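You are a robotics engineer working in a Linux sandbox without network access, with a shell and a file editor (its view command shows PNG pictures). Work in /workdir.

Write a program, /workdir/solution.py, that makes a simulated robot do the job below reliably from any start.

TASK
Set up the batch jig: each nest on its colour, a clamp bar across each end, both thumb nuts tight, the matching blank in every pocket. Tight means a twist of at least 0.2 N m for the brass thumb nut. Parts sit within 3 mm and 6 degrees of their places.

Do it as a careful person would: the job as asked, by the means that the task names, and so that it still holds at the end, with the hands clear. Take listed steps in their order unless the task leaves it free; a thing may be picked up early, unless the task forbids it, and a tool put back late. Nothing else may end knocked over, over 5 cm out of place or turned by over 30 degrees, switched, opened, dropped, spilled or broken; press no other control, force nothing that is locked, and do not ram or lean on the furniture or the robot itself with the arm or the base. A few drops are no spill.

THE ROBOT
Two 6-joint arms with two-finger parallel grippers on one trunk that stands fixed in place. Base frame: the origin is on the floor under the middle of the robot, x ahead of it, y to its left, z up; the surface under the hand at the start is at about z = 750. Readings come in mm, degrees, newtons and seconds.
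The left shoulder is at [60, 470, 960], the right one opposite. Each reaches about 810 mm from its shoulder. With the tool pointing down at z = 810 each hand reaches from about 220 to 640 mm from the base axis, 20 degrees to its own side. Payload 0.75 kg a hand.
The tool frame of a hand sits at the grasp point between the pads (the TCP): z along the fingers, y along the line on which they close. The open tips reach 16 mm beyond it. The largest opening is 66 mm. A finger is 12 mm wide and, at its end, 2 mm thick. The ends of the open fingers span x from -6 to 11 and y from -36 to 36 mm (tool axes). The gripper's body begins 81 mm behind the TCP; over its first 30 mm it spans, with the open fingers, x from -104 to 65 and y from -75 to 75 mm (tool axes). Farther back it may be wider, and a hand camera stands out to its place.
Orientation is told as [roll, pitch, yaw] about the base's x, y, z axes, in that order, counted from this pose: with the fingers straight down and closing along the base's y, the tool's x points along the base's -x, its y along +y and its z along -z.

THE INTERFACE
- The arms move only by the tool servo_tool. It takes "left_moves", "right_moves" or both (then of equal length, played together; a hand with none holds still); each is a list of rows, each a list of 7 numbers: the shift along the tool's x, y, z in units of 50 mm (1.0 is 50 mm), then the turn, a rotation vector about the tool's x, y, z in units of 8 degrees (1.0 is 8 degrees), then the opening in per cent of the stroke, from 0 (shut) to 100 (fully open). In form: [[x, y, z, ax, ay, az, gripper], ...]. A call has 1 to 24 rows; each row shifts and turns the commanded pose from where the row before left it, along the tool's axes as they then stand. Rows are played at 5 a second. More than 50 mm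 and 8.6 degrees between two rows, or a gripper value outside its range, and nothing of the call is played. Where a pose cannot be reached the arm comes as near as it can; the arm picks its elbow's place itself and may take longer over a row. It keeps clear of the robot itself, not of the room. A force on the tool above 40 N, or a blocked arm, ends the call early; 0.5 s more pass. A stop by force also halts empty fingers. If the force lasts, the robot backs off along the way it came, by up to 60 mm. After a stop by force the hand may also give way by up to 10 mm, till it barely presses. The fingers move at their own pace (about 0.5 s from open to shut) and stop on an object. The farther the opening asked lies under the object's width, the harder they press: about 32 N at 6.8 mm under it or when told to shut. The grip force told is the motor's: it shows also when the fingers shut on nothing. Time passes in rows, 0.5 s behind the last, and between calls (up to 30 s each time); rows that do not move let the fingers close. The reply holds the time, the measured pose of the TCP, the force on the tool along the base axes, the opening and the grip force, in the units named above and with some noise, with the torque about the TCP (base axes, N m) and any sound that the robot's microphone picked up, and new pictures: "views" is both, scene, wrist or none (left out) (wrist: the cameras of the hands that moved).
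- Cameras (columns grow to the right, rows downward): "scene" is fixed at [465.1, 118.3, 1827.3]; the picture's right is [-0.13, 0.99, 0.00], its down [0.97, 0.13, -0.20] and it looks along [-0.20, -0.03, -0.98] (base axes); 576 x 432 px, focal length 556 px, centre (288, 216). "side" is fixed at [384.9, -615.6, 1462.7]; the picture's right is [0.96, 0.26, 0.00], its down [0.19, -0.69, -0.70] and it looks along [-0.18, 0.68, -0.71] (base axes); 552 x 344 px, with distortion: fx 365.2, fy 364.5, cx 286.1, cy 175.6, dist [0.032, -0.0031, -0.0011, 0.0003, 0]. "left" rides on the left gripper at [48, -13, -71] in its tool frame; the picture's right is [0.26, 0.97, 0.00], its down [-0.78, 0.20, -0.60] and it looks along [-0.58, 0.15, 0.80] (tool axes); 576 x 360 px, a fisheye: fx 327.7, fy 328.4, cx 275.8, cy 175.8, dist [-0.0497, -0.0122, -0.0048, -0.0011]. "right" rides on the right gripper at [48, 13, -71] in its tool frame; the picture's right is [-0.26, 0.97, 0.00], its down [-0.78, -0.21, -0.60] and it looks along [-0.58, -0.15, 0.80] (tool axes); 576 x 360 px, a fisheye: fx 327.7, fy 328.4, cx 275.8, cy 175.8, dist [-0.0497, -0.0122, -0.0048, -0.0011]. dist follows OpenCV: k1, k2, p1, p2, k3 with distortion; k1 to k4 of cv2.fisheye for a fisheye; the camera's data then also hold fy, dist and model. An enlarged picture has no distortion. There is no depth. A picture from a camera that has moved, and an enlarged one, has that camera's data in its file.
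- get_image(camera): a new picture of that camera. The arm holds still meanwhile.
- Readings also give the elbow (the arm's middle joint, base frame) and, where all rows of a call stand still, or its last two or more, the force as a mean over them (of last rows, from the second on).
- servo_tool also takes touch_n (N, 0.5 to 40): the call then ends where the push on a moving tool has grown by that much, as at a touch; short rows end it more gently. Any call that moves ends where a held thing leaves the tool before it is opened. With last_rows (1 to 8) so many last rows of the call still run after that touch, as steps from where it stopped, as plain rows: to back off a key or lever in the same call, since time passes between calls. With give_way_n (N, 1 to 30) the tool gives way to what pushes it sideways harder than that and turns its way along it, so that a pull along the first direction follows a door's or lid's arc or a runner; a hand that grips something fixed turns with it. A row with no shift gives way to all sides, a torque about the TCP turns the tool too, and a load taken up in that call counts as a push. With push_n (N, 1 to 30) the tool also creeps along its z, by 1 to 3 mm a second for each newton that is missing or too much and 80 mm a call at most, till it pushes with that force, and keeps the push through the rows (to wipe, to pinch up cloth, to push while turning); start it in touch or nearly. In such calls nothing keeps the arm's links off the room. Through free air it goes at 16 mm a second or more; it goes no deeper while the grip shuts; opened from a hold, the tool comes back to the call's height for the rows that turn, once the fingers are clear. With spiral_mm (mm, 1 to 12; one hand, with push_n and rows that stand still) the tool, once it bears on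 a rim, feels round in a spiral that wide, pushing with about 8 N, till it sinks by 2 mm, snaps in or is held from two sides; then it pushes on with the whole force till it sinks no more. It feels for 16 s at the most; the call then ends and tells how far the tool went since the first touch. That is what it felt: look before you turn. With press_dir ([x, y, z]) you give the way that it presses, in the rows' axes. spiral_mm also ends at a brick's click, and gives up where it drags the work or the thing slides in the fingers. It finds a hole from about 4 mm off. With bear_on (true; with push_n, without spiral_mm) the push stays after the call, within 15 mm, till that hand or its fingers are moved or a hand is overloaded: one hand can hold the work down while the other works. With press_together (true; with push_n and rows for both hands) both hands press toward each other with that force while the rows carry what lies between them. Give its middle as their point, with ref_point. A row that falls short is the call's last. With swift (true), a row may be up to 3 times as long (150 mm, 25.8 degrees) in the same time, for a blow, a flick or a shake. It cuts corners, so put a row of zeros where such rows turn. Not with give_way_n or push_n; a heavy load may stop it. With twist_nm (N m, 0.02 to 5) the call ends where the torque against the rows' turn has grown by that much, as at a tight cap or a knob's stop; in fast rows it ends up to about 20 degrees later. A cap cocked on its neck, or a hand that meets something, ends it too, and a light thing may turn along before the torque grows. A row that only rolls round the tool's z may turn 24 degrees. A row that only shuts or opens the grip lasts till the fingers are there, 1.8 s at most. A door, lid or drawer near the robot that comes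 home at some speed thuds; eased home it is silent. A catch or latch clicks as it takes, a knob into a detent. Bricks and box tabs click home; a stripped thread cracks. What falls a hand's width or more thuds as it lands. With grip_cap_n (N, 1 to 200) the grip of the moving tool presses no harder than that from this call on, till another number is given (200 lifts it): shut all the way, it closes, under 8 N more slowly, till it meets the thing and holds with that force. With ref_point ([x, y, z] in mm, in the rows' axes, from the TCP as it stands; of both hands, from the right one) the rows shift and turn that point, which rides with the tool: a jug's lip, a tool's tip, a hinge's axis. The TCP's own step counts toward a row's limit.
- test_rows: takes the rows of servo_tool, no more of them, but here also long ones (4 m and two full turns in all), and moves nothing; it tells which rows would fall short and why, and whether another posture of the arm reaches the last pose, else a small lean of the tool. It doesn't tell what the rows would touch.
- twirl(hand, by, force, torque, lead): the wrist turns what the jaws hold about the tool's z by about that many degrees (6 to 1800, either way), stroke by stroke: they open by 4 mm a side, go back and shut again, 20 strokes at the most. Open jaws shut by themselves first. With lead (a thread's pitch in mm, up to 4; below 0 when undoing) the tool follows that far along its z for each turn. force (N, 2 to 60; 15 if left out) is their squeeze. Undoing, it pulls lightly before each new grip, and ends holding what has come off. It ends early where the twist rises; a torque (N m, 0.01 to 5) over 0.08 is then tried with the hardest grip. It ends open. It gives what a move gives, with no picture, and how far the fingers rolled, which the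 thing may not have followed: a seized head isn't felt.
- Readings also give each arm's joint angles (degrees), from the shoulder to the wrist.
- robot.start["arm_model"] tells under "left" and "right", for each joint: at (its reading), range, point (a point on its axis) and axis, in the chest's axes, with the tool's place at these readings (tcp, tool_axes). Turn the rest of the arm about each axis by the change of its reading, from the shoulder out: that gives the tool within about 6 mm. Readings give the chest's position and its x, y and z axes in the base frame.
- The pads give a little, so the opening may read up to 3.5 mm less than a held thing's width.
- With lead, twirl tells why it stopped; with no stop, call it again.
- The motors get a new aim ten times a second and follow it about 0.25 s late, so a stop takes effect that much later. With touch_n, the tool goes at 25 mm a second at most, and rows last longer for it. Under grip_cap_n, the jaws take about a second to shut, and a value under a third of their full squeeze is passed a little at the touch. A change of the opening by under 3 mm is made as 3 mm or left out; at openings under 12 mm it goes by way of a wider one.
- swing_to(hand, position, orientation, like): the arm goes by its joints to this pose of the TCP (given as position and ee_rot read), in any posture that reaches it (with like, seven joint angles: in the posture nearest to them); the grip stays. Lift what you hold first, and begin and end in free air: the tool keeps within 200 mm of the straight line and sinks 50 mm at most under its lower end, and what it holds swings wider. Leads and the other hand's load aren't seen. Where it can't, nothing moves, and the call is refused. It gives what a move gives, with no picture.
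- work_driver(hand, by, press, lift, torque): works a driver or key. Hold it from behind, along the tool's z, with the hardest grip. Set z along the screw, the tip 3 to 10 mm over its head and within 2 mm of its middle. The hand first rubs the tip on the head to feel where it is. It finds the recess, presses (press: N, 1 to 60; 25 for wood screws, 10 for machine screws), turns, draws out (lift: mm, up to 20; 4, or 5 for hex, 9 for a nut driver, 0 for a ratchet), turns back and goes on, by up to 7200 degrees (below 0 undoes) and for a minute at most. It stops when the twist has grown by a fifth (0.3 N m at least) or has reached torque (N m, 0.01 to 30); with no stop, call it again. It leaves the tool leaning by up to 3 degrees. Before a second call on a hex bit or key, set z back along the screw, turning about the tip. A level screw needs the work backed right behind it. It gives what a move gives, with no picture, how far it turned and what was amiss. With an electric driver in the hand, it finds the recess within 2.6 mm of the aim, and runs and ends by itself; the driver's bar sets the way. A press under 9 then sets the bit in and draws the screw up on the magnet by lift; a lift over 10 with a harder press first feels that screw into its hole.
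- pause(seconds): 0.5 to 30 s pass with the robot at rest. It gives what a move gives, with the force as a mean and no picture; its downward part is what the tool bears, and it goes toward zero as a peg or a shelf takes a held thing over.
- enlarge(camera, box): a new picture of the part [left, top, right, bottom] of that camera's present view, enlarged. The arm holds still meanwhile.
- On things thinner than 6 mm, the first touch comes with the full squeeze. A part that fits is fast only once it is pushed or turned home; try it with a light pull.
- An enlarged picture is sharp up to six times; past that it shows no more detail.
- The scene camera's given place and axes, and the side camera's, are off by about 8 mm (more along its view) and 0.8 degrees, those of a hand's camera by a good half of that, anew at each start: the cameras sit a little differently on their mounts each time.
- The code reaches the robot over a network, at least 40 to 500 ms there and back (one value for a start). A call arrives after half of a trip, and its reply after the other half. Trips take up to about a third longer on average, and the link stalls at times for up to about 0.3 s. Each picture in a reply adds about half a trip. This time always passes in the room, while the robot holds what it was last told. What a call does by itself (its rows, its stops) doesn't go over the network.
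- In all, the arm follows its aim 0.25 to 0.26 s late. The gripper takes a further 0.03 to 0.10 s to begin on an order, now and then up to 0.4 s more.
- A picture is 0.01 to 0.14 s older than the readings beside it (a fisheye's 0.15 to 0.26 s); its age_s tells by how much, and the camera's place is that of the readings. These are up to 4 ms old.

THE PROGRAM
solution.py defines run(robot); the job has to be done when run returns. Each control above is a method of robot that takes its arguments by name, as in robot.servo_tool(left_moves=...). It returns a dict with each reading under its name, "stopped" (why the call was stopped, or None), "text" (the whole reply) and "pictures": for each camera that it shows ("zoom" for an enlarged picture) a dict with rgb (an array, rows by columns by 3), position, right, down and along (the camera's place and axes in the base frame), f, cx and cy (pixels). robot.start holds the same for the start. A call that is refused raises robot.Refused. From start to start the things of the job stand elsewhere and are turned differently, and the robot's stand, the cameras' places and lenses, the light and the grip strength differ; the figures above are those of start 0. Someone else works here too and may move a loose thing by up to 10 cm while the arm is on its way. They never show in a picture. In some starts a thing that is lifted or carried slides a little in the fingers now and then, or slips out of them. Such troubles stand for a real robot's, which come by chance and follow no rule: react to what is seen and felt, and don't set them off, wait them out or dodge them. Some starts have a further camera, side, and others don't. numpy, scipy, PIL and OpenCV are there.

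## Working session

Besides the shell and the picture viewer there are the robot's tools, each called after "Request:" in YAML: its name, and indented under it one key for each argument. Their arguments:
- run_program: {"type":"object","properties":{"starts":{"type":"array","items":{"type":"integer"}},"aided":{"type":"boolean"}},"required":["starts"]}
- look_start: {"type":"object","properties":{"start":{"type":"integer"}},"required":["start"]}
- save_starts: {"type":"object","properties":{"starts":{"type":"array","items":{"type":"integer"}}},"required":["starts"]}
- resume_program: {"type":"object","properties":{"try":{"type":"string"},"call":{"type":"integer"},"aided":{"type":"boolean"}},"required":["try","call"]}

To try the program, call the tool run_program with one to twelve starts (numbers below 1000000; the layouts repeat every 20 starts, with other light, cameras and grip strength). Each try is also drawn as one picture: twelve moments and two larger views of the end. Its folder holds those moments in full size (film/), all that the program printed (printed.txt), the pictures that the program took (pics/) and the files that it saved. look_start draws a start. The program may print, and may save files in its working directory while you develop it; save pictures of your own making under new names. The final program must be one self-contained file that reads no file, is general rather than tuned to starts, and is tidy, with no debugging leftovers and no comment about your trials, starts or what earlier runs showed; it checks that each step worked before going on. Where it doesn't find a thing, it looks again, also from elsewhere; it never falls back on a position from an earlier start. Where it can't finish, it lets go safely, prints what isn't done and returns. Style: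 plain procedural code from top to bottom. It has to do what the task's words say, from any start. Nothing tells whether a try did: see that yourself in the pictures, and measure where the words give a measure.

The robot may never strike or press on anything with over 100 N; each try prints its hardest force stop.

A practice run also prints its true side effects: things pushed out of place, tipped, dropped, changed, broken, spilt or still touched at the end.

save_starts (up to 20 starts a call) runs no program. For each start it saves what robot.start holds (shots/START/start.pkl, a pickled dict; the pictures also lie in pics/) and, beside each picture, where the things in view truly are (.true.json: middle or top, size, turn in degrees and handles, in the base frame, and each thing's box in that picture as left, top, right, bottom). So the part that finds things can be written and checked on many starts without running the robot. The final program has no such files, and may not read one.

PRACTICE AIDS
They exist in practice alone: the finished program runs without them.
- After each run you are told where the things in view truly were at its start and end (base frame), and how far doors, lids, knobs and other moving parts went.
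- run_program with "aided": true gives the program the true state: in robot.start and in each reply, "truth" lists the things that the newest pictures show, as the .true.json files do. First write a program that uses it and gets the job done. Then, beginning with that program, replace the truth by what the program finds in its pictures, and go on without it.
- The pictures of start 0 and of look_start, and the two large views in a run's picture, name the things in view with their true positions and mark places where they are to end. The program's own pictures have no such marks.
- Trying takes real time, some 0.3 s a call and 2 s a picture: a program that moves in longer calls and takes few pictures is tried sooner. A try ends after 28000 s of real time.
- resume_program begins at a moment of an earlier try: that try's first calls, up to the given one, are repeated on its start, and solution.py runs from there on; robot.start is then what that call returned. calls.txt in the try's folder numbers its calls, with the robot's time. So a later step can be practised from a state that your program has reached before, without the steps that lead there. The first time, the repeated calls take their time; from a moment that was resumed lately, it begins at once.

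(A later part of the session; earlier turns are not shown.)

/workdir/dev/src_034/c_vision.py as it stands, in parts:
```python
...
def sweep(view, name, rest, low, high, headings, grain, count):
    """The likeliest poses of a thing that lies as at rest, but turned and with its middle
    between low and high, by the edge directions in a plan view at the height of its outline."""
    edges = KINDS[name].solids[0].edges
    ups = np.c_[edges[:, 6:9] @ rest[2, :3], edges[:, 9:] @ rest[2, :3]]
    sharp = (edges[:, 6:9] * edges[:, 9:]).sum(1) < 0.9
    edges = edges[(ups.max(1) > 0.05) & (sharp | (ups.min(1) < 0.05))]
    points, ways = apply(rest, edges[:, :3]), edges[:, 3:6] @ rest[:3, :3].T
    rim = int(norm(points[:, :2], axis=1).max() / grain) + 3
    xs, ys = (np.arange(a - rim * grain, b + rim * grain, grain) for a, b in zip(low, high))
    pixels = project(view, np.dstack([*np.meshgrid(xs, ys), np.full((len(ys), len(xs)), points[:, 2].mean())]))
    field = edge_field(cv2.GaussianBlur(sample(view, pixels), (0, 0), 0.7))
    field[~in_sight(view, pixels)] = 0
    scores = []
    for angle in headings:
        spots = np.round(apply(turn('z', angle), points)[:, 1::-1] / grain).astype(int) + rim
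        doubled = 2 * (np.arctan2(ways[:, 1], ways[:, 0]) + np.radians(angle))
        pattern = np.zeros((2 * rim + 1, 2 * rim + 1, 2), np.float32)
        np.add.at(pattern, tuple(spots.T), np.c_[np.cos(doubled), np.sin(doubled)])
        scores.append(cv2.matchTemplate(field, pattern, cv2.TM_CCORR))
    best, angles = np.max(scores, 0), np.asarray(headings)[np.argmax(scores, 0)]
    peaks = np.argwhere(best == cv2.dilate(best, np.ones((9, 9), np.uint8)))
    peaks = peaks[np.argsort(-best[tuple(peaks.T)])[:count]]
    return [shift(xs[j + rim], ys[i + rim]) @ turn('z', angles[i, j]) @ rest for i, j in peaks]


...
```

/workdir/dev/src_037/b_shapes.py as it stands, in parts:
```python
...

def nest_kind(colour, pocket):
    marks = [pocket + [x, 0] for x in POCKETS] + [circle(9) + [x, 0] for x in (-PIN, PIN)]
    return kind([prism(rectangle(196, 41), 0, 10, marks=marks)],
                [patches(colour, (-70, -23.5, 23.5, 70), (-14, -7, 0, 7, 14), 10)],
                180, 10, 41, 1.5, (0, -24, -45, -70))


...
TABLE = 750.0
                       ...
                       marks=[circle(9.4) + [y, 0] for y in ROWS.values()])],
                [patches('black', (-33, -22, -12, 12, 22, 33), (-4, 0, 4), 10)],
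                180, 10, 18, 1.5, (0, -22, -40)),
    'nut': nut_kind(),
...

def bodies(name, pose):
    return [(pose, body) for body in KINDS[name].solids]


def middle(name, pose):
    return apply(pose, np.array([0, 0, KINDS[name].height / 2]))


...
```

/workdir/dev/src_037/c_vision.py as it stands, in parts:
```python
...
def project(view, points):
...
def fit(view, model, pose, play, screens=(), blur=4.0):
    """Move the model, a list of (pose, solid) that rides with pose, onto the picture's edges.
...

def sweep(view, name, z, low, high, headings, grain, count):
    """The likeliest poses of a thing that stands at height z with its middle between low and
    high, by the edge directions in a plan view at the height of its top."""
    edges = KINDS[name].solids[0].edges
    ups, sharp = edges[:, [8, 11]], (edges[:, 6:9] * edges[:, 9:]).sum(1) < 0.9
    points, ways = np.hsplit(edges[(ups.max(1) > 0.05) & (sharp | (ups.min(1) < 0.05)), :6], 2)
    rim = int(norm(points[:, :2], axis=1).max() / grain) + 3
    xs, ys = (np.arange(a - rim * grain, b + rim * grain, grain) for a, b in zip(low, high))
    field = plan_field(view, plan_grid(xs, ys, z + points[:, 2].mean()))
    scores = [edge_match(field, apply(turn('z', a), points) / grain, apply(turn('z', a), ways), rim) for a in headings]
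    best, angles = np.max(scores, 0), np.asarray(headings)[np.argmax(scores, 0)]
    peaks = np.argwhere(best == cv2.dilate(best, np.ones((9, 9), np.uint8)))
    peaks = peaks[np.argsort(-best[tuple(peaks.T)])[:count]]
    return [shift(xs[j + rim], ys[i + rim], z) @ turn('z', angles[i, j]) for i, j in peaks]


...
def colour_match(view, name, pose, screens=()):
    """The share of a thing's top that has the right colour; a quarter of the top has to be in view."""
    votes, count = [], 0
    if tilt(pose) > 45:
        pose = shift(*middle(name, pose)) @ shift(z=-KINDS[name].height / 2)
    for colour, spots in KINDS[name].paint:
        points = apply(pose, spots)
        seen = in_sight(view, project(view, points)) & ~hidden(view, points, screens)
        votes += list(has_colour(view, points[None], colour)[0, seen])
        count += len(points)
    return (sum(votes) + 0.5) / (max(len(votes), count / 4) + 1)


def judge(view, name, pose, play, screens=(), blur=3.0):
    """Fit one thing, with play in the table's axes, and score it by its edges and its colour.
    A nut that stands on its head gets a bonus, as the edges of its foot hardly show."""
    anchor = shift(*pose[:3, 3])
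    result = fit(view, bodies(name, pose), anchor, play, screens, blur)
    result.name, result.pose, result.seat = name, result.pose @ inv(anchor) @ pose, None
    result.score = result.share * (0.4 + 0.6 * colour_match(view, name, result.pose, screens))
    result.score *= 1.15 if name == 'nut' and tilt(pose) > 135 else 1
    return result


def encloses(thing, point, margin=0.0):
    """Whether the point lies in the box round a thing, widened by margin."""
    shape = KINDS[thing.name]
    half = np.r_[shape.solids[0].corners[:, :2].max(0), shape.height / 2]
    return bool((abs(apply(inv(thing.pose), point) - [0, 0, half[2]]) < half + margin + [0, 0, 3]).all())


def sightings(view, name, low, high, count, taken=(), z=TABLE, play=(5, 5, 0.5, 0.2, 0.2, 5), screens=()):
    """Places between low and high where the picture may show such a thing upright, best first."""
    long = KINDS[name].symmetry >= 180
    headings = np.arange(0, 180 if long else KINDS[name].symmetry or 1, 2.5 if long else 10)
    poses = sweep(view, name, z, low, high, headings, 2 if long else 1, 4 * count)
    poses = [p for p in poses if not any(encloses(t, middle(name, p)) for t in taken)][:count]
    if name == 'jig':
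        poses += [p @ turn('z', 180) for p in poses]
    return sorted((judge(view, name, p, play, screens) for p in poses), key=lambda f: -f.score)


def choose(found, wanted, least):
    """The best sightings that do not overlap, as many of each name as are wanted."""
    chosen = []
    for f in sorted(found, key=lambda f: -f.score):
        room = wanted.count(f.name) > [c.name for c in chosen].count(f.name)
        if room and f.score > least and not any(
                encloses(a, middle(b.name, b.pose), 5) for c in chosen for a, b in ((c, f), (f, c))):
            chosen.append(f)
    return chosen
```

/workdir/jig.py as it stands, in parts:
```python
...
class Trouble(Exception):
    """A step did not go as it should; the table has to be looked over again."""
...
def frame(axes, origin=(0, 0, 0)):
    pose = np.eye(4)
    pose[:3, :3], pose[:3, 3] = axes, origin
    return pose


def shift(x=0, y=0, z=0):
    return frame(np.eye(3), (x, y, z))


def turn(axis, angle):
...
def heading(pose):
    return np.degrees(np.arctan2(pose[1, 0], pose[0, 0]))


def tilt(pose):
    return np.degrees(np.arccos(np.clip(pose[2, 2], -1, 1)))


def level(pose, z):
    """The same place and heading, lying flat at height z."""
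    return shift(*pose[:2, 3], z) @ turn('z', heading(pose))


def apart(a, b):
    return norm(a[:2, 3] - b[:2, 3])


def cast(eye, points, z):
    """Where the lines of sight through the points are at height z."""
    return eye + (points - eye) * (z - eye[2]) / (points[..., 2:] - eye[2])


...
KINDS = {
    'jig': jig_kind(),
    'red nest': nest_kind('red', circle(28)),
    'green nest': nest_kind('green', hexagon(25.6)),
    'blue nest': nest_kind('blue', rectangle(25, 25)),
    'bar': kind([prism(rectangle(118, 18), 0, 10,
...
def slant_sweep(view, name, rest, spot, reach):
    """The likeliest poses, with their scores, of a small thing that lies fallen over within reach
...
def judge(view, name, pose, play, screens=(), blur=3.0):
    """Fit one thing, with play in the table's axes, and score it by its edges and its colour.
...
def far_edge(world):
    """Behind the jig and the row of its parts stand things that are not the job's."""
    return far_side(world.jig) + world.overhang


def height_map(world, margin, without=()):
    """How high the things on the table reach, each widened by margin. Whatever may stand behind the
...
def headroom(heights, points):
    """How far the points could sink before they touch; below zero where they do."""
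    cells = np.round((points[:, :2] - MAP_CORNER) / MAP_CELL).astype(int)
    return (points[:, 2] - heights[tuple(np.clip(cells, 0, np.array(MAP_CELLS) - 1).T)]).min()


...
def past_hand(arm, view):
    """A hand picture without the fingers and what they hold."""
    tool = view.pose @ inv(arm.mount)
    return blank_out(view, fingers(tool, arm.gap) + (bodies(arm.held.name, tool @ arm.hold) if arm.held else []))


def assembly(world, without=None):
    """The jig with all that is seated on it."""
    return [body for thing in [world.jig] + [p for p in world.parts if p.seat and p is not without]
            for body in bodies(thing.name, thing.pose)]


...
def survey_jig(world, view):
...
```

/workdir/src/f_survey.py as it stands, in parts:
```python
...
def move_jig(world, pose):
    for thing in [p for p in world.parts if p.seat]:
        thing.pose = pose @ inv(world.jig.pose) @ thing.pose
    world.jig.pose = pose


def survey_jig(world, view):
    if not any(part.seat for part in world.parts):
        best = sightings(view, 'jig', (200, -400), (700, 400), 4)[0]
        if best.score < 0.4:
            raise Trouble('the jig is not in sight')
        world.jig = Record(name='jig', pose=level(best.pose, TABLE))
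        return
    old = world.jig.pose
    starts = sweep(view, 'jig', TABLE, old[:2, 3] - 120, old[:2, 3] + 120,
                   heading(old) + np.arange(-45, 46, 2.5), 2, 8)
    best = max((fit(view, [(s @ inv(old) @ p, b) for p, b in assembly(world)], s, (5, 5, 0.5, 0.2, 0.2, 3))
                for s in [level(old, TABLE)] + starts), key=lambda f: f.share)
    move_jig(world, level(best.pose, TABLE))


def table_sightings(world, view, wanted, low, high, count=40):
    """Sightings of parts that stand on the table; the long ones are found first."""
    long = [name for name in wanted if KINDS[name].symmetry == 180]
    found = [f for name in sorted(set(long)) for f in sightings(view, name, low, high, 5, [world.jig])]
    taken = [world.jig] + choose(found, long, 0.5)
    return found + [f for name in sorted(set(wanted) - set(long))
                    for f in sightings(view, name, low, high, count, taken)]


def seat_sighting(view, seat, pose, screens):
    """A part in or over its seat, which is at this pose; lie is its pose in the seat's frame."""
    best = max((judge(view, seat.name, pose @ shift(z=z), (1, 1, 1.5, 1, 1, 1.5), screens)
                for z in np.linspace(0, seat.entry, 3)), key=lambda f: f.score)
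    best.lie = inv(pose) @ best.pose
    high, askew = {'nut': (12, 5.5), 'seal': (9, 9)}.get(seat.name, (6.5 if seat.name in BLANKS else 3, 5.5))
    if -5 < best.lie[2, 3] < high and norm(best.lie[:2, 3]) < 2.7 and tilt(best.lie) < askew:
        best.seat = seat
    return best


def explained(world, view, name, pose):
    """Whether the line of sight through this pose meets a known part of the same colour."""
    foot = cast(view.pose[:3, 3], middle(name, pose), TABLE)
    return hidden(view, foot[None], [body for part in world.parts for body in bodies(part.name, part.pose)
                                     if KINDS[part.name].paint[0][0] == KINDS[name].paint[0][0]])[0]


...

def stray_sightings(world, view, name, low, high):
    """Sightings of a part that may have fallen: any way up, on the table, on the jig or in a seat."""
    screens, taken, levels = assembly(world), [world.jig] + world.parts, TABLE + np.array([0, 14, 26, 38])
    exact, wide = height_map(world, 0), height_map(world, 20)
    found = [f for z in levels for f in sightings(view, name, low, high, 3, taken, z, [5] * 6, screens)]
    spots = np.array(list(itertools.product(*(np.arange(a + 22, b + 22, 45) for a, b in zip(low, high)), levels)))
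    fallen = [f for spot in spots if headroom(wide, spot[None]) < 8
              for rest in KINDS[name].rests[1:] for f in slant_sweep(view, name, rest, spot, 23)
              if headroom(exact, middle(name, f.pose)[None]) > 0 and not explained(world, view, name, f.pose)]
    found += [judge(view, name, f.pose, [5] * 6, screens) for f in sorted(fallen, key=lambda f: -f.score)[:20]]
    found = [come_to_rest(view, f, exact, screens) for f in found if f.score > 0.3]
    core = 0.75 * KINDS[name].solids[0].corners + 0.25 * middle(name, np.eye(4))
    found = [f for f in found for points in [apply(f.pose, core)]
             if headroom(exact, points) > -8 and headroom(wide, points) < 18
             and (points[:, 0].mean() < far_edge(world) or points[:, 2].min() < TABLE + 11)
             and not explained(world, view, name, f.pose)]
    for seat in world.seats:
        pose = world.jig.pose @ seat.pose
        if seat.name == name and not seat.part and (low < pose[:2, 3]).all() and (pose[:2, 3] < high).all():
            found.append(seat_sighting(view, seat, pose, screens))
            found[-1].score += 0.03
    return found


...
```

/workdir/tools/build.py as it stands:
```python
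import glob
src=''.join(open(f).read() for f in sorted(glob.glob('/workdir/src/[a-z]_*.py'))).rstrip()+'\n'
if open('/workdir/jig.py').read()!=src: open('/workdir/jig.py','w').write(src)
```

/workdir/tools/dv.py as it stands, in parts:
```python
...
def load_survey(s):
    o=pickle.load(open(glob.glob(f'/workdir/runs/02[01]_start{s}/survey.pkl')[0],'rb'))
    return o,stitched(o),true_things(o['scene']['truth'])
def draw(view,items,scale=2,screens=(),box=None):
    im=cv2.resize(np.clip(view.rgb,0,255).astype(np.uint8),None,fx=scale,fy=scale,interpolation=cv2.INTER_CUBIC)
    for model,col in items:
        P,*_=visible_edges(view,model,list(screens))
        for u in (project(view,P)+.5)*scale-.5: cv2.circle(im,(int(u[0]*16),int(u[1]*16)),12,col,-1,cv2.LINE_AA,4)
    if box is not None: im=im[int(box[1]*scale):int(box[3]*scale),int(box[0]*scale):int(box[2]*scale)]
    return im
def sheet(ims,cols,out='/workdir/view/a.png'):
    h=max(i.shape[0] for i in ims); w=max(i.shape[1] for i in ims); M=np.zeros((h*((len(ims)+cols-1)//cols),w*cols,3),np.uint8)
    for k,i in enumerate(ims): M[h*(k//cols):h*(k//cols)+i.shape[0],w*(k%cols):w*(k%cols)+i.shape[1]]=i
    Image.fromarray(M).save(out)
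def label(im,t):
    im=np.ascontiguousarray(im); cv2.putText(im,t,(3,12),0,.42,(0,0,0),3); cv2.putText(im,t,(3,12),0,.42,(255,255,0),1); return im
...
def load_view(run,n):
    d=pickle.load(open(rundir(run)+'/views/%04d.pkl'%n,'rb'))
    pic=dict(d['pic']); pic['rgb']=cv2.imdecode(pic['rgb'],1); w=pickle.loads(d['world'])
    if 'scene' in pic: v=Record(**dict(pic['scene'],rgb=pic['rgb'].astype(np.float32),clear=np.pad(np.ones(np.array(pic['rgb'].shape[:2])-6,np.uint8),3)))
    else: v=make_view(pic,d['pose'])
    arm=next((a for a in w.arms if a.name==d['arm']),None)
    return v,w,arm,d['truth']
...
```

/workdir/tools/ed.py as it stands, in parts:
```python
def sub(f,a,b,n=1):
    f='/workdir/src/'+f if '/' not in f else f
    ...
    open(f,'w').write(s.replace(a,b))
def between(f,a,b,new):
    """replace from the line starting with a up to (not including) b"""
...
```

```bash
cd /workdir/tools; cat > an90.py <<'E'
"""collect locate views of long parts; alias scores"""
from dv import *
import re
C=[]
for f in sorted(glob.glob('/workdir/runs/03[4568]_*/log.txt')):
    run=f.split('/')[-2]
    for l in open(f):
        m=re.search(r" pick (\S+(?: nest)?) \[(.*?)\] h(\S+) t(\S+) (\(.*?\))",l)
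        if m: last=m
        m=re.search(r"locate -> (\w+) \[(.*?)\] h(\S+) t(\S+)",l)
        if m and float(last[4])<5 and KINDS[last[1]].symmetry==180:
            n=int(l.split()[0]); c=[float(x) for x in m[2].split()]
            C.append((run,n,last[1],shift(*c)@turn('z',float(m[3])),last[5]))
pickle.dump(C,open('/workdir/view/locs_long.pkl','wb')); print(len(C))
G=[]
for run,n,name,pose,key in C:
    v,w,arm,truth=load_view(run,n); v=past_hand(arm,v); s=47 if 'nest' in name else 45
    R=[judge(v,name,pose@shift(x),(3,3,1,.5,.5,3)) for x in (0,-s,s)]
    g=R[0].score-max(R[1].score,R[2].score); G.append(g)
    if g<.1: print(run,n,name,key,[('%.2f %.2f %d'%(r.score,r.share,r.count)) for r in R])
print(np.percentile(G,[0,2,10,50]))
E
time python an90.py
```

```text
110
034_start300 177 bar ('right', 8, 0) ['0.57 0.58 138', '0.53 0.55 78', '0.30 0.38 203']
034_start300 200 bar ('left', -8, 0) ['0.75 0.76 162', '0.67 0.69 101', '0.36 0.45 203']
034_start300 234 bar ('right', 8, 0) ['0.60 0.61 138', '0.57 0.59 78', '0.31 0.40 203']
034_start300 255 bar ('left', -8, 0) ['0.73 0.75 160', '0.66 0.68 98', '0.35 0.44 203']
034_start301 194 bar ('right', 0, 0) ['0.73 0.75 141', '0.64 0.66 80', '0.35 0.44 203']
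034_start301 218 bar ('left', 0, 0) ['0.82 0.83 141', '0.72 0.74 81', '0.42 0.53 203']
034_start301 245 bar ('right', 0, 0) ['0.66 0.67 147', '0.61 0.63 87', '0.32 0.41 203']
034_start302 186 bar ('right', 0, 0) ['0.66 0.67 145', '0.59 0.61 83', '0.36 0.45 203']
034_start302 208 bar ('left', 0, -22) ['0.78 0.80 170', '0.72 0.74 109', '0.38 0.48 203']
034_start302 248 bar ('right', 0, 0) ['0.71 0.73 142', '0.65 0.67 81', '0.34 0.43 203']
034_start302 271 bar ('left', 0, -22) ['0.78 0.79 168', '0.72 0.74 107', '0.38 0.48 203']
034_start302 301 bar ('left', 8, -22) ['0.75 0.76 164', '0.67 0.69 104', '0.37 0.46 203']
034_start304 188 red nest ('left', 0, 0) ['0.88 0.90 353', '0.79 0.81 227', '0.52 0.62 468']
034_start304 311 bar ('left', -29, -22) ['0.81 0.82 143', '0.73 0.75 82', '0.40 0.51 194']
034_start304 345 bar ('right', -29, -22) ['0.73 0.75 151', '0.66 0.68 90', '0.34 0.43 194']
034_start305 197 bar ('right', -23, 0) ['0.74 0.75 155', '0.64 0.66 94', '0.35 0.44 184']
034_start305 230 bar ('right', 0, 0) ['0.74 0.76 133', '0.66 0.69 73', '0.35 0.44 203']
034_start305 255 bar ('left', 40, -22) ['0.77 0.78 126', '0.68 0.71 65', '0.42 0.53 199']
034_start305 275 bar ('left', 0, -22) ['0.77 0.78 175', '0.69 0.71 114', '0.41 0.51 203']
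034_start305 310 bar ('left', 8, 0) ['0.76 0.87 134', '0.74 0.78 74', '0.32 0.56 203']
034_start306 69 red nest ('left', 0, 0) ['0.85 0.87 353', '0.77 0.79 225', '0.55 0.61 467']
034_start306 174 bar ('right', 23, -22) ['0.83 0.84 147', '0.76 0.79 85', '0.44 0.56 203']
034_start307 232 bar ('right', 0, 0) ['0.71 0.72 128', '0.64 0.66 67', '0.39 0.47 203']
034_start309 188 bar ('right', 0, 0) ['0.81 0.83 131', '0.72 0.75 69', '0.40 0.50 203']
034_start310 199 bar ('right', 8, -22) ['0.74 0.75 200', '0.74 0.76 122', '0.38 0.48 203']
034_start310 232 bar ('right', -16, 0) ['0.74 0.76 176', '0.69 0.71 115', '0.36 0.46 194']
034_start310 254 bar ('left', 0, -22) ['0.79 0.80 188', '0.71 0.73 119', '0.39 0.49 203']
034_start313 181 bar ('right', 8, -22) ['0.62 0.63 160', '0.60 0.62 100', '0.35 0.40 203']
034_start313 239 bar ('left', 16, -22) ['0.80 0.81 157', '0.71 0.73 95', '0.40 0.50 203']
034_start315 232 bar ('left', 8, -22) ['0.82 0.83 151', '0.77 0.79 91', '0.41 0.51 203']
034_start315 286 bar ('left', 16, -22) ['0.79 0.80 137', '0.70 0.73 76', '0.39 0.50 203']
034_start319 236 bar ('right', 23, -40) ['0.79 0.80 200', '0.71 0.73 124', '0.43 0.54 203']
034_start319 263 bar ('right', 8, 0) ['0.67 0.69 126', '0.58 0.65 66', '0.34 0.43 203']
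038_start400 182 bar ('right', -8, 0) ['0.59 0.60 158', '0.58 0.60 98', '0.32 0.40 203']
038_start400 203 bar ('left', -8, 0) ['0.71 0.72 141', '0.62 0.64 80', '0.33 0.42 194']
038_start400 232 bar ('right', -8, -22) ['0.61 0.62 128', '0.54 0.56 68', '0.32 0.40 194']
038_start400 253 bar ('left', 8, -22) ['0.69 0.70 165', '0.62 0.64 105', '0.33 0.42 203']
038_start412 183 bar ('right', 8, -22) ['0.73 0.74 168', '0.69 0.71 107', '0.38 0.47 203']
038_start412 228 bar ('right', 0, -22) ['0.79 0.80 177', '0.74 0.76 115', '0.37 0.46 203']
038_start419 200 bar ('right', 23, -40) ['0.70 0.71 163', '0.62 0.63 102', '0.39 0.49 203']
038_start419 227 bar ('left', 0, 0) ['0.63 0.84 128', '0.72 0.75 68', '0.27 0.53 203']
038_start419 262 bar ('left', 8, -22) ['0.54 0.90 140', '0.65 0.82 79', '0.22 0.53 203']
[-0.1  -0.    0.05  0.12]
real	0m5.091s
user	0m4.613s
sys	0m0.283s
```

```bash
cd /workdir/tools; python - <<'E'
from ed import *
sub('b_shapes.py',"(-14, -7, 0, 7, 14), 10)],","(-14, -7, 0, 7, 14), 5)],")
sub('b_shapes.py',"(-4, 0, 4), 10)],","(-4, 0, 4), 5)],")
sub('c_vision.py',"    if tilt(pose) > 45:\n        pose = shift(*middle","    if tilt(pose) > 45 and name not in LONG:\n        pose = shift(*middle")
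sub('b_shapes.py',"""}


def bodies(""","""}
LONG = {'red nest': 47, 'green nest': 47, 'blue nest': 47, 'bar': 45}       # from hole to hole


def bodies(""")
E
cat > an91.py <<'E'
"""scene-view search for stray long parts"""
from dv import *
C=pickle.load(open('/workdir/view/strays_long.pkl','rb'))
def evidence(f): return f.count*(f.score-0.3)
def vary(view,name,pose,dice):
    mid=middle(name,pose); up,side,roll,pitch=dice.normal(0,[8,4,20,6])*(dice.random(4)<.5)
    along=LONG[name]*dice.choice([-1,0,0,0,0,0,1])
    return shift(*(cast(view.pose[:3,3],mid,mid[2]+up)-mid))@pose@shift(along,side,5)@turn('y',pitch)@turn('x',roll)@shift(z=-5)
def jiggle(view,seen,screens,n,dice):
    for _ in range(n):
        seen=max(seen,judge(view,seen.name,vary(view,seen.name,seen.pose,dice),[5]*6,screens),key=evidence)
    return seen
ims=[];dice=np.random.default_rng(0)
a,b=int(sys.argv[1]),int(sys.argv[2])
for k,(run,n,name,t) in list(enumerate(C))[a:b]:
    v,w,arm,truth=load_view(run,n); survey_jig(w,v); scr=assembly(w); t0=time.time()
    tj=next(x for x in truth if x['name']=='jig plate'); off=w.jig.pose[:2,3]-tj['centre'][:2]; c=np.r_[t['centre'][:2]+off,t['centre'][2]]
    jp=w.jig.pose[:2,3]
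    F=[judge(v,name,p,[5]*6,scr) for p in sweep(v,name,TABLE+22,jp-190,jp+190,np.arange(0,180,2.5),2,25)]
    F=sorted(F,key=lambda f:-evidence(f))[:6]; d0=[round(norm(middle(name,f.pose)[:2]-c[:2])) for f in F]
    F=sorted([jiggle(v,f,scr,12,dice) for f in F],key=lambda f:-evidence(f))[:2]
    F=sorted([jiggle(v,f,scr,40,dice) for f in F],key=lambda f:-evidence(f)); f=F[0]
    print(k,name,'true t%d'%min(t['tilt'],180-t['tilt']),'| t%.0f'%tilt(f.pose),(middle(name,f.pose)-c).round(),'score %.2f share %.2f n %d'%(f.score,f.share,f.count),d0,'%.1fs'%(time.time()-t0),flush=True)
    u=project(v,w.jig.pose[None,:3,3])[0]; r=230
    im=np.pad(draw(v,[(bodies(name,f.pose),(255,255,0))],1,scr),((r,r),(r,r),(0,0)))[int(u[1]):int(u[1])+2*r,int(u[0]):int(u[0])+2*r][70:-70,30:-30]
    ims.append(label(cv2.resize(im,None,fx=.75,fy=.75,interpolation=cv2.INTER_AREA),'%d %s t%d'%(k,name,t['tilt'])))
sheet(ims,5,'/workdir/view/%s.png'%('a' if a==0 else 'b'))
E
python build.py; (python an91.py 0 22 > /tmp/a.txt &  python an91.py 22 44 > /tmp/b.txt; wait); cat /tmp/a.txt /tmp/b.txt
```

```text
0 green nest true t21 | t21 [-1. -0.  3.] score 0.87 share 0.89 n 522 [3, 45, 82, 47, 77, 23] 3.4s
1 green nest true t39 | t38 [-0. -0.  1.] score 0.92 share 0.93 n 513 [3, 46, 48, 35, 82, 86] 3.3s
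2 red nest true t37 | t37 [0. 0. 1.] score 0.87 share 0.88 n 618 [3, 48, 104, 45, 82, 99] 4.0s
3 red nest true t0 | t1 [-0. -0.  2.] score 0.88 share 0.89 n 618 [1, 47, 47, 122, 85, 48] 3.6s
4 blue nest true t90 | t34 [ -1. -28.  22.] score 0.54 share 0.62 n 534 [30, 8, 62, 27, 39, 35] 3.4s
5 green nest true t0 | t1 [-1. -1.  2.] score 0.90 share 0.95 n 495 [1, 46, 26, 101, 85, 48] 3.1s
6 bar true t0 | t2 [-1.  0.  3.] score 0.69 share 0.71 n 253 [0, 88, 141, 113, 150, 164] 2.1s
7 blue nest true t90 | t32 [ 4. -0.  1.] score 0.54 share 0.62 n 532 [8, 3, 28, 38, 58, 42] 3.5s
8 green nest true t9 | t6 [-1.  3. -7.] score 0.85 share 0.86 n 445 [7, 44, 49, 61, 43, 93] 3.2s
9 green nest true t11 | t11 [ -1.   5. -13.] score 0.90 share 0.91 n 491 [5, 46, 50, 60, 97, 34] 3.3s
10 red nest true t0 | t3 [ 1. -0. -3.] score 0.88 share 0.89 n 644 [1, 44, 48, 95, 94, 158] 3.7s
11 red nest true t14 | t12 [ -0.   3. -13.] score 0.89 share 0.91 n 588 [4, 45, 50, 90, 98, 91] 3.7s
12 red nest true t0 | t4 [ 1. -0.  2.] score 0.85 share 0.90 n 500 [1, 45, 43, 236, 154, 91] 3.4s
13 blue nest true t12 | t13 [ 0.  1. -9.] score 0.91 share 0.93 n 559 [4, 43, 141, 47, 180, 126] 3.5s
14 blue nest true t29 | t28 [ -0.   3. -10.] score 0.86 share 0.88 n 553 [5, 48, 45, 85, 69, 23] 3.6s
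15 blue nest true t8 | t6 [-0.  2. -5.] score 0.91 share 0.92 n 450 [3, 25, 22, 48, 48, 72] 3.4s
16 red nest true t0 | t3 [ 0.  1. -1.] score 0.63 share 0.83 n 480 [2, 104, 46, 66, 92, 132] 3.4s
17 bar true t18 | t12 [-1.  4. -6.] score 0.74 share 0.76 n 253 [4, 169, 184, 155, 143, 126] 2.3s
18 bar true t0 | t12 [  7. -79. -17.] score 0.74 share 0.76 n 253 [80, 81, 105, 116, 88, 78] 2.3s
19 bar true t18 | t14 [ -2.   5. -13.] score 0.73 share 0.74 n 253 [5, 221, 167, 194, 181, 209] 2.3s
20 red nest true t4 | t2 [-1.  1. -4.] score 0.84 share 0.88 n 540 [47, 47, 3, 93, 100, 63] 3.5s
21 bar true t16 | t11 [ -2.   4. -11.] score 0.78 share 0.80 n 194 [3, 230, 215, 188, 172, 243] 2.4s
22 bar true t4 | t11 [-22. -93. -27.] score 0.78 share 0.80 n 194 [97, 135, 122, 99, 88, 147] 2.3s
23 red nest true t5 | t3 [-0.  3. -6.] score 0.85 share 0.89 n 456 [48, 46, 7, 99, 92, 64] 3.7s
24 red nest true t0 | t4 [1. 0. 0.] score 0.83 share 0.87 n 402 [1, 47, 47, 100, 62, 127] 3.4s
25 green nest true t35 | t34 [-0. -1. -5.] score 0.89 share 0.90 n 513 [3, 46, 34, 48, 87, 80] 3.5s
26 green nest true t90 | t33 [ 17. -35.  23.] score 0.48 share 0.57 n 482 [14, 52, 33, 35, 51, 16] 3.3s
27 green nest true t90 | t123 [ 14. -31. -30.] score 0.64 share 0.75 n 150 [15, 34, 30, 19, 30, 44] 2.9s
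28 green nest true t90 | t23 [-2. -8. -7.] score 0.33 share 0.46 n 522 [97, 91, 10, 41, 33, 25] 3.1s
29 red nest true t40 | t39 [ 1.  1. -4.] score 0.93 share 0.95 n 615 [111, 3, 181, 173, 38, 167] 3.4s
30 green nest true t42 | t42 [-0.  0. -5.] score 0.84 share 0.85 n 509 [4, 45, 46, 31, 45, 82] 3.0s
31 green nest true t43 | t43 [ 0. -1. -6.] score 0.82 share 0.83 n 513 [2, 46, 45, 65, 94, 25] 3.3s
32 red nest true t0 | t1 [ 1.  2. -5.] score 0.87 share 0.88 n 575 [2, 49, 45, 114, 95, 166] 3.8s
33 red nest true t0 | t1 [ 1.  0. -2.] score 0.90 share 0.91 n 601 [1, 47, 46, 93, 94, 157] 3.6s
34 green nest true t18 | t18 [-1.  1. -2.] score 0.86 share 0.87 n 534 [1, 50, 44, 62, 42, 58] 3.0s
35 red nest true t11 | t11 [ -2.  -1. -10.] score 0.88 share 0.89 n 594 [4, 47, 48, 51, 142, 93] 3.5s
36 green nest true t37 | t36 [-0. -1.  5.] score 0.93 share 0.94 n 519 [46, 3, 53, 32, 20, 56] 3.2s
37 green nest true t35 | t35 [ 0. -0.  4.] score 0.93 share 0.94 n 517 [1, 47, 47, 39, 39, 81] 3.2s
38 red nest true t44 | t44 [-0. -1.  6.] score 0.86 share 0.87 n 618 [2, 135, 47, 84, 49, 142] 3.5s
39 green nest true t46 | t46 [ 0. -1.  5.] score 0.94 share 0.95 n 522 [6, 53, 96, 49, 78, 112] 3.3s
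40 red nest true t10 | t9 [-0. -1.  5.] score 0.91 share 0.93 n 618 [2, 46, 48, 93, 170, 183] 4.1s
41 red nest true t0 | t0 [ 1. -2.  6.] score 0.92 share 0.93 n 618 [2, 48, 45, 28, 95, 166] 3.9s
42 green nest true t0 | t1 [ 1. -1.  6.] score 0.94 share 0.95 n 522 [1, 48, 46, 137, 93, 121] 3.6s
43 green nest true t22 | t22 [1. 0. 3.] score 0.94 share 0.95 n 522 [3, 46, 48, 222, 38, 59] 3.5s
```

View /workdir/view/b.png

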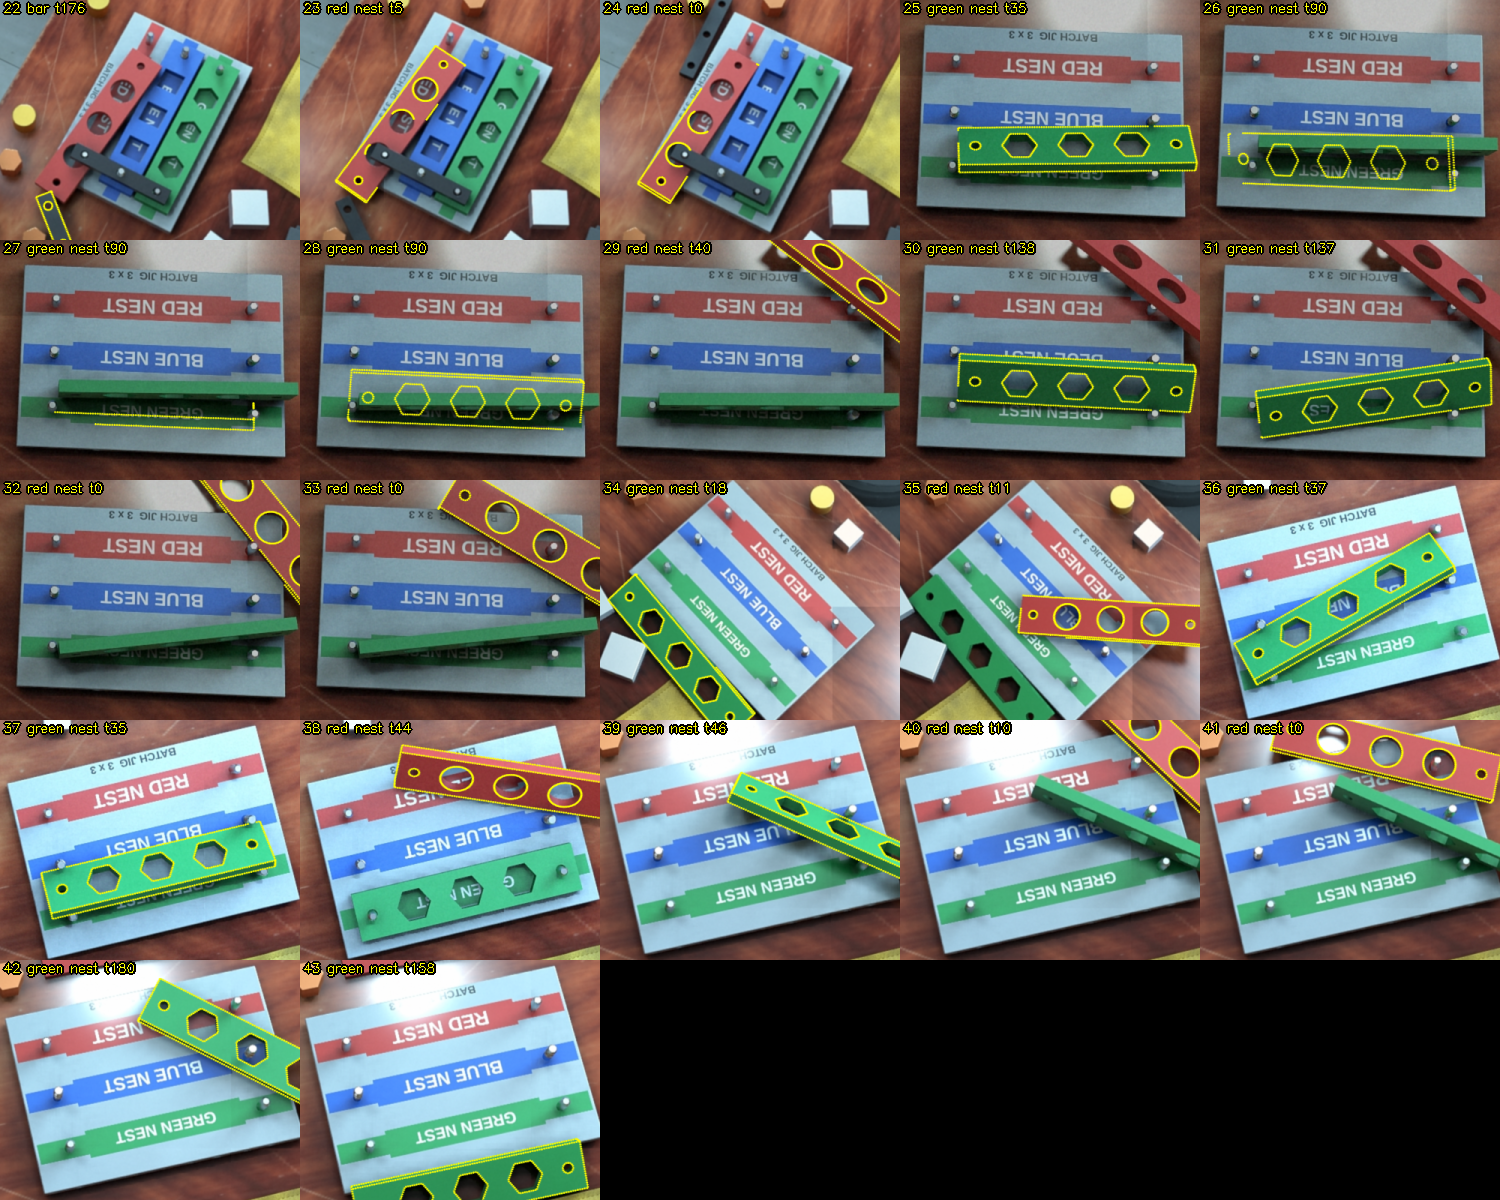

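```bash
cd /workdir/tools; python - <<'E'
from ed import *
# ---- shapes
sub('b_shapes.py',"""def nest_kind(colour, pocket):""","""def on_edge(width):
    return [shift(z=width / 2) @ turn('x', 90) @ shift(z=-5)]


def nest_kind(colour, pocket):""")
sub('b_shapes.py',"180, 10, 41, 1.5, (0, -24, -45, -70))","180, 10, 41, 1.5, (0, -24, -45, -70), on_edge(41))")
sub('b_shapes.py',"180, 10, 18, 1.5, (0, -22, -40)),","180, 10, 18, 1.5, (0, -22, -40), on_edge(18)),")
# ---- vision
between('c_vision.py','def sweep(','    rim = int(norm(points','''def sweep(view, name, z, low, high, headings, grain, count, rest=np.eye(4)):
    """The likeliest poses of a thing that rests at height z with its middle between low and
    high, by the edge directions in a plan view at the height of its top."""
    points, ways, face1, face2 = (part @ rest[:3, :3].T for part in np.hsplit(KINDS[name].solids[0].edges, 4))
    ups, sharp = np.c_[face1[:, 2], face2[:, 2]], (face1 * face2).sum(1) < 0.9
    shown = (ups.max(1) > 0.05) & (sharp | (ups.min(1) < 0.05))
    points, ways = points[shown] + rest[:3, 3], ways[shown]
''')
sub('c_vision.py',"@ turn('z', angles[i, j]) for i, j in peaks]","@ turn('z', angles[i, j]) @ rest for i, j in peaks]")
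between('c_vision.py','def judge(','def encloses','''def judge(view, name, pose, play, screens=(), blur=3.0):
    """Fit one thing, with play in the table's axes, and score it by its edges and its colour; its
    evidence also counts how much of it shows. A nut that stands on its head gets a bonus, as the
    edges of its foot hardly show."""
    anchor = shift(*pose[:3, 3])
    result = fit(view, bodies(name, pose), anchor, play, screens, blur)
    result.name, result.pose, result.seat = name, result.pose @ inv(anchor) @ pose, None
    tint = 0.4 + 0.6 * colour_match(view, name, result.pose, screens)
    result.score = result.share * tint * (1.15 if name == 'nut' and tilt(pose) > 135 else 1)
    result.evidence = result.count * (result.share - 0.3) * tint
    return result


def slide_along(view, seen, play, screens=()):
    """A long part also matches a hole or two off its place; take the place with the most evidence."""
    others = [judge(view, seen.name, seen.pose @ shift(k * LONG[seen.name]), play, screens)
              for k in (-2, -1, 1, 2) if seen.name in LONG and seen.score > 0.3]
    return max([seen] + others, key=lambda f: f.evidence)


def jiggle(view, seen, screens, dice, count):
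    """Try other ways for a long part to lie: nearer or farther, rolled, pitched, a hole further on."""
    eye = view.pose[:3, 3]
    for _ in range(count):
        centre = middle(seen.name, seen.pose)
        up, aside, roll, pitch = dice.normal(0, [8, 4, 20, 6]) * (dice.random(4) < 0.5)
        pose = (shift(*(cast(eye, centre, centre[2] + up) - centre)) @ seen.pose
                @ shift(LONG[seen.name] * dice.choice([-1, 0, 0, 0, 0, 1]), aside, 5) @ turn('y', pitch))
        roll += 180 * ((eye - centre) @ (pose @ turn('x', roll))[:3, 2] < 0)
        other = judge(view, seen.name, pose @ turn('x', roll) @ shift(z=-5), [5] * 6, screens)
        seen = max(seen, other, key=lambda f: f.evidence)
    return seen


''')
between('c_vision.py','def sightings(','def choose','''def sightings(view, name, low, high, count, taken=(), z=TABLE, play=(5, 5, 0.5, 0.2, 0.2, 5), screens=(), way=0):
    """Places between low and high where the picture may show such a thing, best first; way counts
    the ways to lie, from upright on."""
    long = KINDS[name].symmetry >= 180
    headings = np.arange(0, 180 if long else KINDS[name].symmetry or 1, 2.5 if long else 10)
    poses = sweep(view, name, z, low, high, headings, 2 if long else 1, 4 * count, KINDS[name].rests[way])
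    poses = [p for p in poses if not any(encloses(t, middle(name, p)) for t in taken)][:count]
    if name == 'jig':
        poses += [p @ turn('z', 180) for p in poses]
    found = [slide_along(view, judge(view, name, p, play, screens), play, screens) for p in poses]
    return sorted(found, key=lambda f: -f.score)


''')
E
python build.py; grep -n "symmetry == 180" ../src/*.py | cut -c1-140
cat > an92.py <<'E'
"""scene camera height from the jig"""
from dv import *
for s in range(20):
    try: o,v,T=load_survey(s)
    except Exception as e: continue
    w=Record(parts=[],jig=None); survey_jig(w,v); tj=next(p for n,p in T if n=='jig')
    seen=fit(v,assembly(w),w.jig.pose,(5,5,15,.2,.2,1)); out=[]
    for k in range(2):
        E=[];S=[]
        for n,p in T:
            if n=='jig': continue
            g=w.jig.pose@inv(tj)@p; g=shift(*(p[:2,3]+w.jig.pose[:2,3]-tj[:2,3]),TABLE)
            f=sightings(v,n,g[:2,3]-18,g[:2,3]+18,1)[0]; E.append(apart(f.pose,w.jig.pose)-apart(p,tj)); S.append(f.score)
        out.append('%5.1f %.2f'%(np.median(E),np.mean(S)))
        v.pose=w.jig.pose@inv(seen.pose)@v.pose
    print(s,'dz %.1f'%(seen.pose[2,3]-TABLE),out)
E
python an92.py
```

```text
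../src/f_survey.py:61:    long = [name for name in wanted if KINDS[name].symmetry == 180]
../src/f_survey.py:133:                f.score += 0.1 if shown > 0.75 or KINDS[f.name].symmetry == 180 else -0.2
../src/g_plan.py:94:    leans = (-120, 120) if KINDS[name].symmetry == 180 else (0,)
../src/g_plan.py:105:    angles = range(0, symmetry or 1, 45 if symmetry in (90, 360) else 15 if symmetry == 180 else 30)
../src/g_plan.py:108:    places += [(pose, None) for name, pose in world.vacated if name == part.name and symmetry == 180]
../src/h_handle.py:13:        play = (3, 3, 1, 0.5, 0.5, 3) if KINDS[part.name].symmetry == 180 else (3, 3, 0.7, 0.15, 0.15, 3)
```

```bash
cd /workdir/tools; ls ../runs | head -60 | tr '\n' ' '; ls ../runs/02[01]_start10*/survey.pkl | head -3; sed -i 's/for s in range(20):/for s in list(range(20))+list(range(100,120)):/' an92.py; time python an92.py
```

```text
002_start0 003_start0 004_start0 005_start11 005_start4 005_start7 006_start20 007_start20 008_start7 009_start7 010_start7 011_start7 012_start7 013_start7 014_start7 015_start7 016_start7 017_start7 018_start7 019_start12 020_start100 020_start101 020_start102 020_start103 020_start104 020_start105 020_start106 020_start107 020_start108 020_start109 021_start110 021_start111 021_start112 021_start113 021_start114 021_start115 021_start116 021_start117 021_start118 021_start119 022_start7 023_start7 024_start7 025_start11 025_start12 025_start4 025_start7 026_start0 026_start1 026_start10 026_start2 026_start3 026_start4 026_start6 026_start7 026_start8 026_start9 027_start14 028_start14 029_start11 ../runs/020_start100/survey.pkl
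../runs/020_start101/survey.pkl
../runs/020_start102/survey.pkl
100 dz -12.4 [' -2.5 0.79', ' -0.4 0.81']
101 dz -8.2 [' -0.7 0.84', '  0.8 0.84']
102 dz -3.8 [' -0.4 0.88', '  0.3 0.89']
103 dz -17.7 [' -5.0 0.84', '  0.5 0.86']
104 dz 7.5 ['  1.7 0.84', '  0.5 0.85']
105 dz 3.9 ['  0.9 0.85', ' -0.0 0.86']
106 dz 10.9 ['  3.0 0.85', '  0.4 0.87']
107 dz -10.2 [' -2.3 0.85', '  0.9 0.86']
108 dz -5.8 [' -0.9 0.83', '  0.4 0.84']
109 dz 0.7 [' -0.0 0.86', ' -0.1 0.86']
110 dz -0.0 ['  0.4 0.86', '  0.3 0.85']
111 dz 13.3 ['  3.6 0.78', '  0.5 0.82']
112 dz 18.1 ['  4.1 0.78', '  0.5 0.82']
113 dz 11.4 ['  2.9 0.82', '  0.3 0.83']
114 dz -7.7 [' -1.0 0.82', '  0.4 0.82']
115 dz -8.1 [' -1.1 0.81', '  0.7 0.81']
116 dz 9.9 ['  1.8 0.82', '  0.2 0.83']
117 dz 1.6 ['  0.6 0.84', '  0.3 0.83']
118 dz -6.1 [' -1.4 0.82', ' -0.1 0.82']
119 dz 7.4 ['  1.8 0.80', '  0.3 0.80']
real	1m4.623s
user	1m3.716s
sys	0m0.693s
```

```bash
cd /workdir/tools; python - <<'E'
from ed import *
between('f_survey.py','def survey_jig(','def table_sightings','''def survey_jig(world, view):
    """Find the jig; its size in the picture also tells how high the camera truly is."""
    if any(part.seat for part in world.parts):
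        old = world.jig.pose
        starts = sweep(view, 'jig', TABLE, old[:2, 3] - 120, old[:2, 3] + 120,
                       heading(old) + np.arange(-45, 46, 2.5), 2, 8)
        best = max((fit(view, [(s @ inv(old) @ p, b) for p, b in assembly(world)], s, (5, 5, 0.5, 0.2, 0.2, 3))
                    for s in [level(old, TABLE)] + starts), key=lambda f: f.share)
        move_jig(world, level(best.pose, TABLE))
    else:
        best = sightings(view, 'jig', (200, -400), (700, 400), 4)[0]
        if best.score < 0.4:
            raise Trouble('the jig is not in sight')
        world.jig = Record(name='jig', pose=level(best.pose, TABLE))
    sized = fit(view, assembly(world), world.jig.pose, (5, 5, 15, 0.2, 0.2, 1))
    view.pose[:3, 3] += (world.jig.pose - sized.pose)[:3, 3]


''')
sub('f_survey.py',"long = [name for name in wanted if KINDS[name].symmetry == 180]","long = [name for name in wanted if name in LONG]")
sub('f_survey.py',"shown > 0.75 or KINDS[f.name].symmetry == 180","shown > 0.75 or f.name in LONG")
sub('g_plan.py',"if KINDS[name].symmetry == 180 else (0,)","if name in LONG else (0,)")
sub('g_plan.py',"if name == part.name and symmetry == 180]","if name == part.name and name in LONG]")
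between('f_survey.py','def seat_sighting(','    best.lie','''def seat_sighting(view, seat, pose, screens):
    """A part in or over its seat, which is at this pose; lie is its pose in the seat's frame."""
    play = (1, 1, 1.5, 1, 1, 1.5)
    best = max((judge(view, seat.name, pose @ shift(z=z), play, screens) for z in np.linspace(0, seat.entry, 3)),
               key=lambda f: f.score)
    best = slide_along(view, best, play, screens)
''')
between('f_survey.py','def stray_sightings(','    found = [come_to_rest','''def stray_sightings(world, view, name, low, high):
    """Sightings of a part that may have fallen: any way up, on the table, on the jig or in a seat."""
    screens, taken, levels = assembly(world), [world.jig] + world.parts, TABLE + np.array([0, 14, 26, 38])
    exact, wide = height_map(world, 0), height_map(world, 20)
    found = [f for z in levels for f in sightings(view, name, low, high, 3, taken, z, [5] * 6, screens)]
    if name in LONG:
        found += [f for z in levels[:3] for f in sightings(view, name, low, high, 4, taken, z, [5] * 6, screens, 1)]
        for keep, count in ((6, 12), (2, 40)):
            found = [jiggle(view, f, screens, world.dice, count)
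                     for f in sorted(found, key=lambda f: -f.evidence)[:keep]]
    else:
        spots = np.array(list(itertools.product(*(np.arange(a + 22, b + 22, 45) for a, b in zip(low, high)), levels)))
        fallen = [f for spot in spots if headroom(wide, spot[None]) < 8
                  for rest in KINDS[name].rests[1:] for f in slant_sweep(view, name, rest, spot, 23)
                  if headroom(exact, middle(name, f.pose)[None]) > 0 and not explained(world, view, name, f.pose)]
        found += [judge(view, name, f.pose, [5] * 6, screens) for f in sorted(fallen, key=lambda f: -f.score)[:20]]
''')
E
cat > an93.py <<'E'
"""scene-view search for stray long parts, as in the survey"""
from dv import *
C=pickle.load(open('/workdir/view/strays_long.pkl','rb'))
ims=[]
a,b=int(sys.argv[1]),int(sys.argv[2])
for k,(run,n,name,t) in list(enumerate(C))[a:b]:
    v,w,arm,truth=load_view(run,n); survey_jig(w,v); scr=assembly(w); t0=time.time()
    tj=next(x for x in truth if x['name']=='jig plate'); off=w.jig.pose[:2,3]-tj['centre'][:2]; c=np.r_[t['centre'][:2]+off,t['centre'][2]]
    w.parts=[p for p in w.parts if p.seat or (p.name!=name and not p.astray) or (name=='bar' and any(norm(x['centre'][:2]+off-p.pose[:2,3])<10 and x['centre'][2]<757 for x in truth if x['name']=='clamp bar'))]
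    F=stray_sightings(w,v,name,np.array([170,-650]),np.array([far_edge(w)+25,650]))
    if not F: print(k,name,'NONE'); continue
    f=max(F,key=lambda f:f.score)
    print(k,name,'true t%d'%min(t['tilt'],180-t['tilt']),'| t%.0f'%tilt(f.pose),(middle(name,f.pose)-c).round(),'score %.2f share %.2f n %d'%(f.score,f.share,f.count),'%.1fs'%(time.time()-t0),flush=True)
E
python build.py; (python an93.py 0 22 > /tmp/a.txt &  python an93.py 22 44 > /tmp/b.txt; wait); cat /tmp/a.txt /tmp/b.txt
```

```text
0 green nest true t21 | t21 [-1. -0.  3.] score 0.87 share 0.89 n 522 11.2s
1 green nest true t39 | t38 [-0. -0.  1.] score 0.92 share 0.93 n 513 10.6s
2 red nest true t37 | t37 [0. 0. 1.] score 0.87 share 0.88 n 618 10.6s
3 red nest true t0 | t1 [-0. -0.  2.] score 0.88 share 0.89 n 618 11.1s
4 blue nest true t90 | t90 [-1. -1.  6.] score 0.85 share 0.86 n 534 10.7s
5 green nest NONE
6 bar true t0 | t1 [-37.  18.  11.] score 0.17 share 0.20 n 197 8.1s
7 blue nest NONE
8 green nest true t9 | t8 [-0.  0.  1.] score 0.86 share 0.87 n 445 11.2s
9 green nest true t11 | t12 [ 1. -1.  2.] score 0.90 share 0.91 n 522 11.4s
10 red nest true t0 | t1 [ -1.   6. -13.] score 0.85 share 0.87 n 360 11.7s
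11 red nest true t14 | t13 [ 1. -1.  2.] score 0.89 share 0.90 n 618 11.8s
12 red nest NONE
13 blue nest true t12 | t12 [ 1.  0. -2.] score 0.92 share 0.94 n 560 12.9s
14 blue nest true t29 | t28 [-0.  1. -2.] score 0.87 share 0.88 n 552 12.6s
15 blue nest true t8 | t7 [-0. -0.  2.] score 0.92 share 0.91 n 451 12.2s
16 red nest NONE
17 bar true t18 | t15 [-1.  1. -4.] score 0.76 share 0.77 n 253 10.2s
18 bar true t0 | t1 [-1.  2. -2.] score 0.85 share 0.87 n 253 10.5s
19 bar true t18 | t0 [ -2.   2. -15.] score 0.62 share 0.63 n 194 10.7s
20 red nest NONE
21 bar true t16 | t0 [ -2.   1. -11.] score 0.67 share 0.68 n 194 9.7s
22 bar true t4 | t0 [-22. -96. -26.] score 0.67 share 0.68 n 194 10.0s
23 red nest NONE
24 red nest NONE
25 green nest true t35 | t3 [ 18. -19. -10.] score 0.22 share 0.25 n 397 11.8s
26 green nest true t90 | t97 [-1. -0.  1.] score 0.94 share 0.96 n 424 11.1s
27 green nest true t90 | t82 [-2. -0. -1.] score 0.93 share 0.94 n 424 10.9s
28 green nest true t90 | t96 [-1. -1.  3.] score 0.94 share 0.96 n 424 10.8s
29 red nest true t40 | t96 [ 94. -79.   5.] score 0.40 share 0.95 n 520 11.6s
30 green nest true t42 | t2 [ 23. -18. -12.] score 0.22 share 0.22 n 408 11.8s
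31 green nest true t43 | t43 [ 1. -1.  1.] score 0.82 share 0.83 n 519 11.8s
32 red nest true t0 | t1 [2. 1. 2.] score 0.87 share 0.88 n 611 12.2s
33 red nest true t0 | t0 [2. 0. 2.] score 0.90 share 0.92 n 618 12.4s
34 green nest true t18 | t4 [-52.   7.   3.] score 0.20 share 0.24 n 291 13.2s
35 red nest true t11 | t10 [-1. -0. -2.] score 0.88 share 0.89 n 618 12.7s
36 green nest true t37 | t36 [-0. -1.  2.] score 0.93 share 0.94 n 519 12.5s
37 green nest true t35 | t35 [ 0. -0.  1.] score 0.93 share 0.94 n 516 13.4s
38 red nest true t44 | t44 [-0. -1.  3.] score 0.85 share 0.87 n 618 12.8s
39 green nest true t46 | t0 [ 28. -71. -13.] score 0.22 share 0.26 n 292 12.0s
40 red nest true t10 | t9 [-1. -1.  1.] score 0.92 share 0.93 n 618 12.7s
41 red nest true t0 | t1 [ 0. -1.  3.] score 0.92 share 0.93 n 618 12.0s
42 green nest true t0 | t1 [ 0. -1.  2.] score 0.94 share 0.95 n 522 11.5s
43 green nest true t22 | t2 [-48.   9.   4.] score 0.18 share 0.21 n 388 11.2s
```

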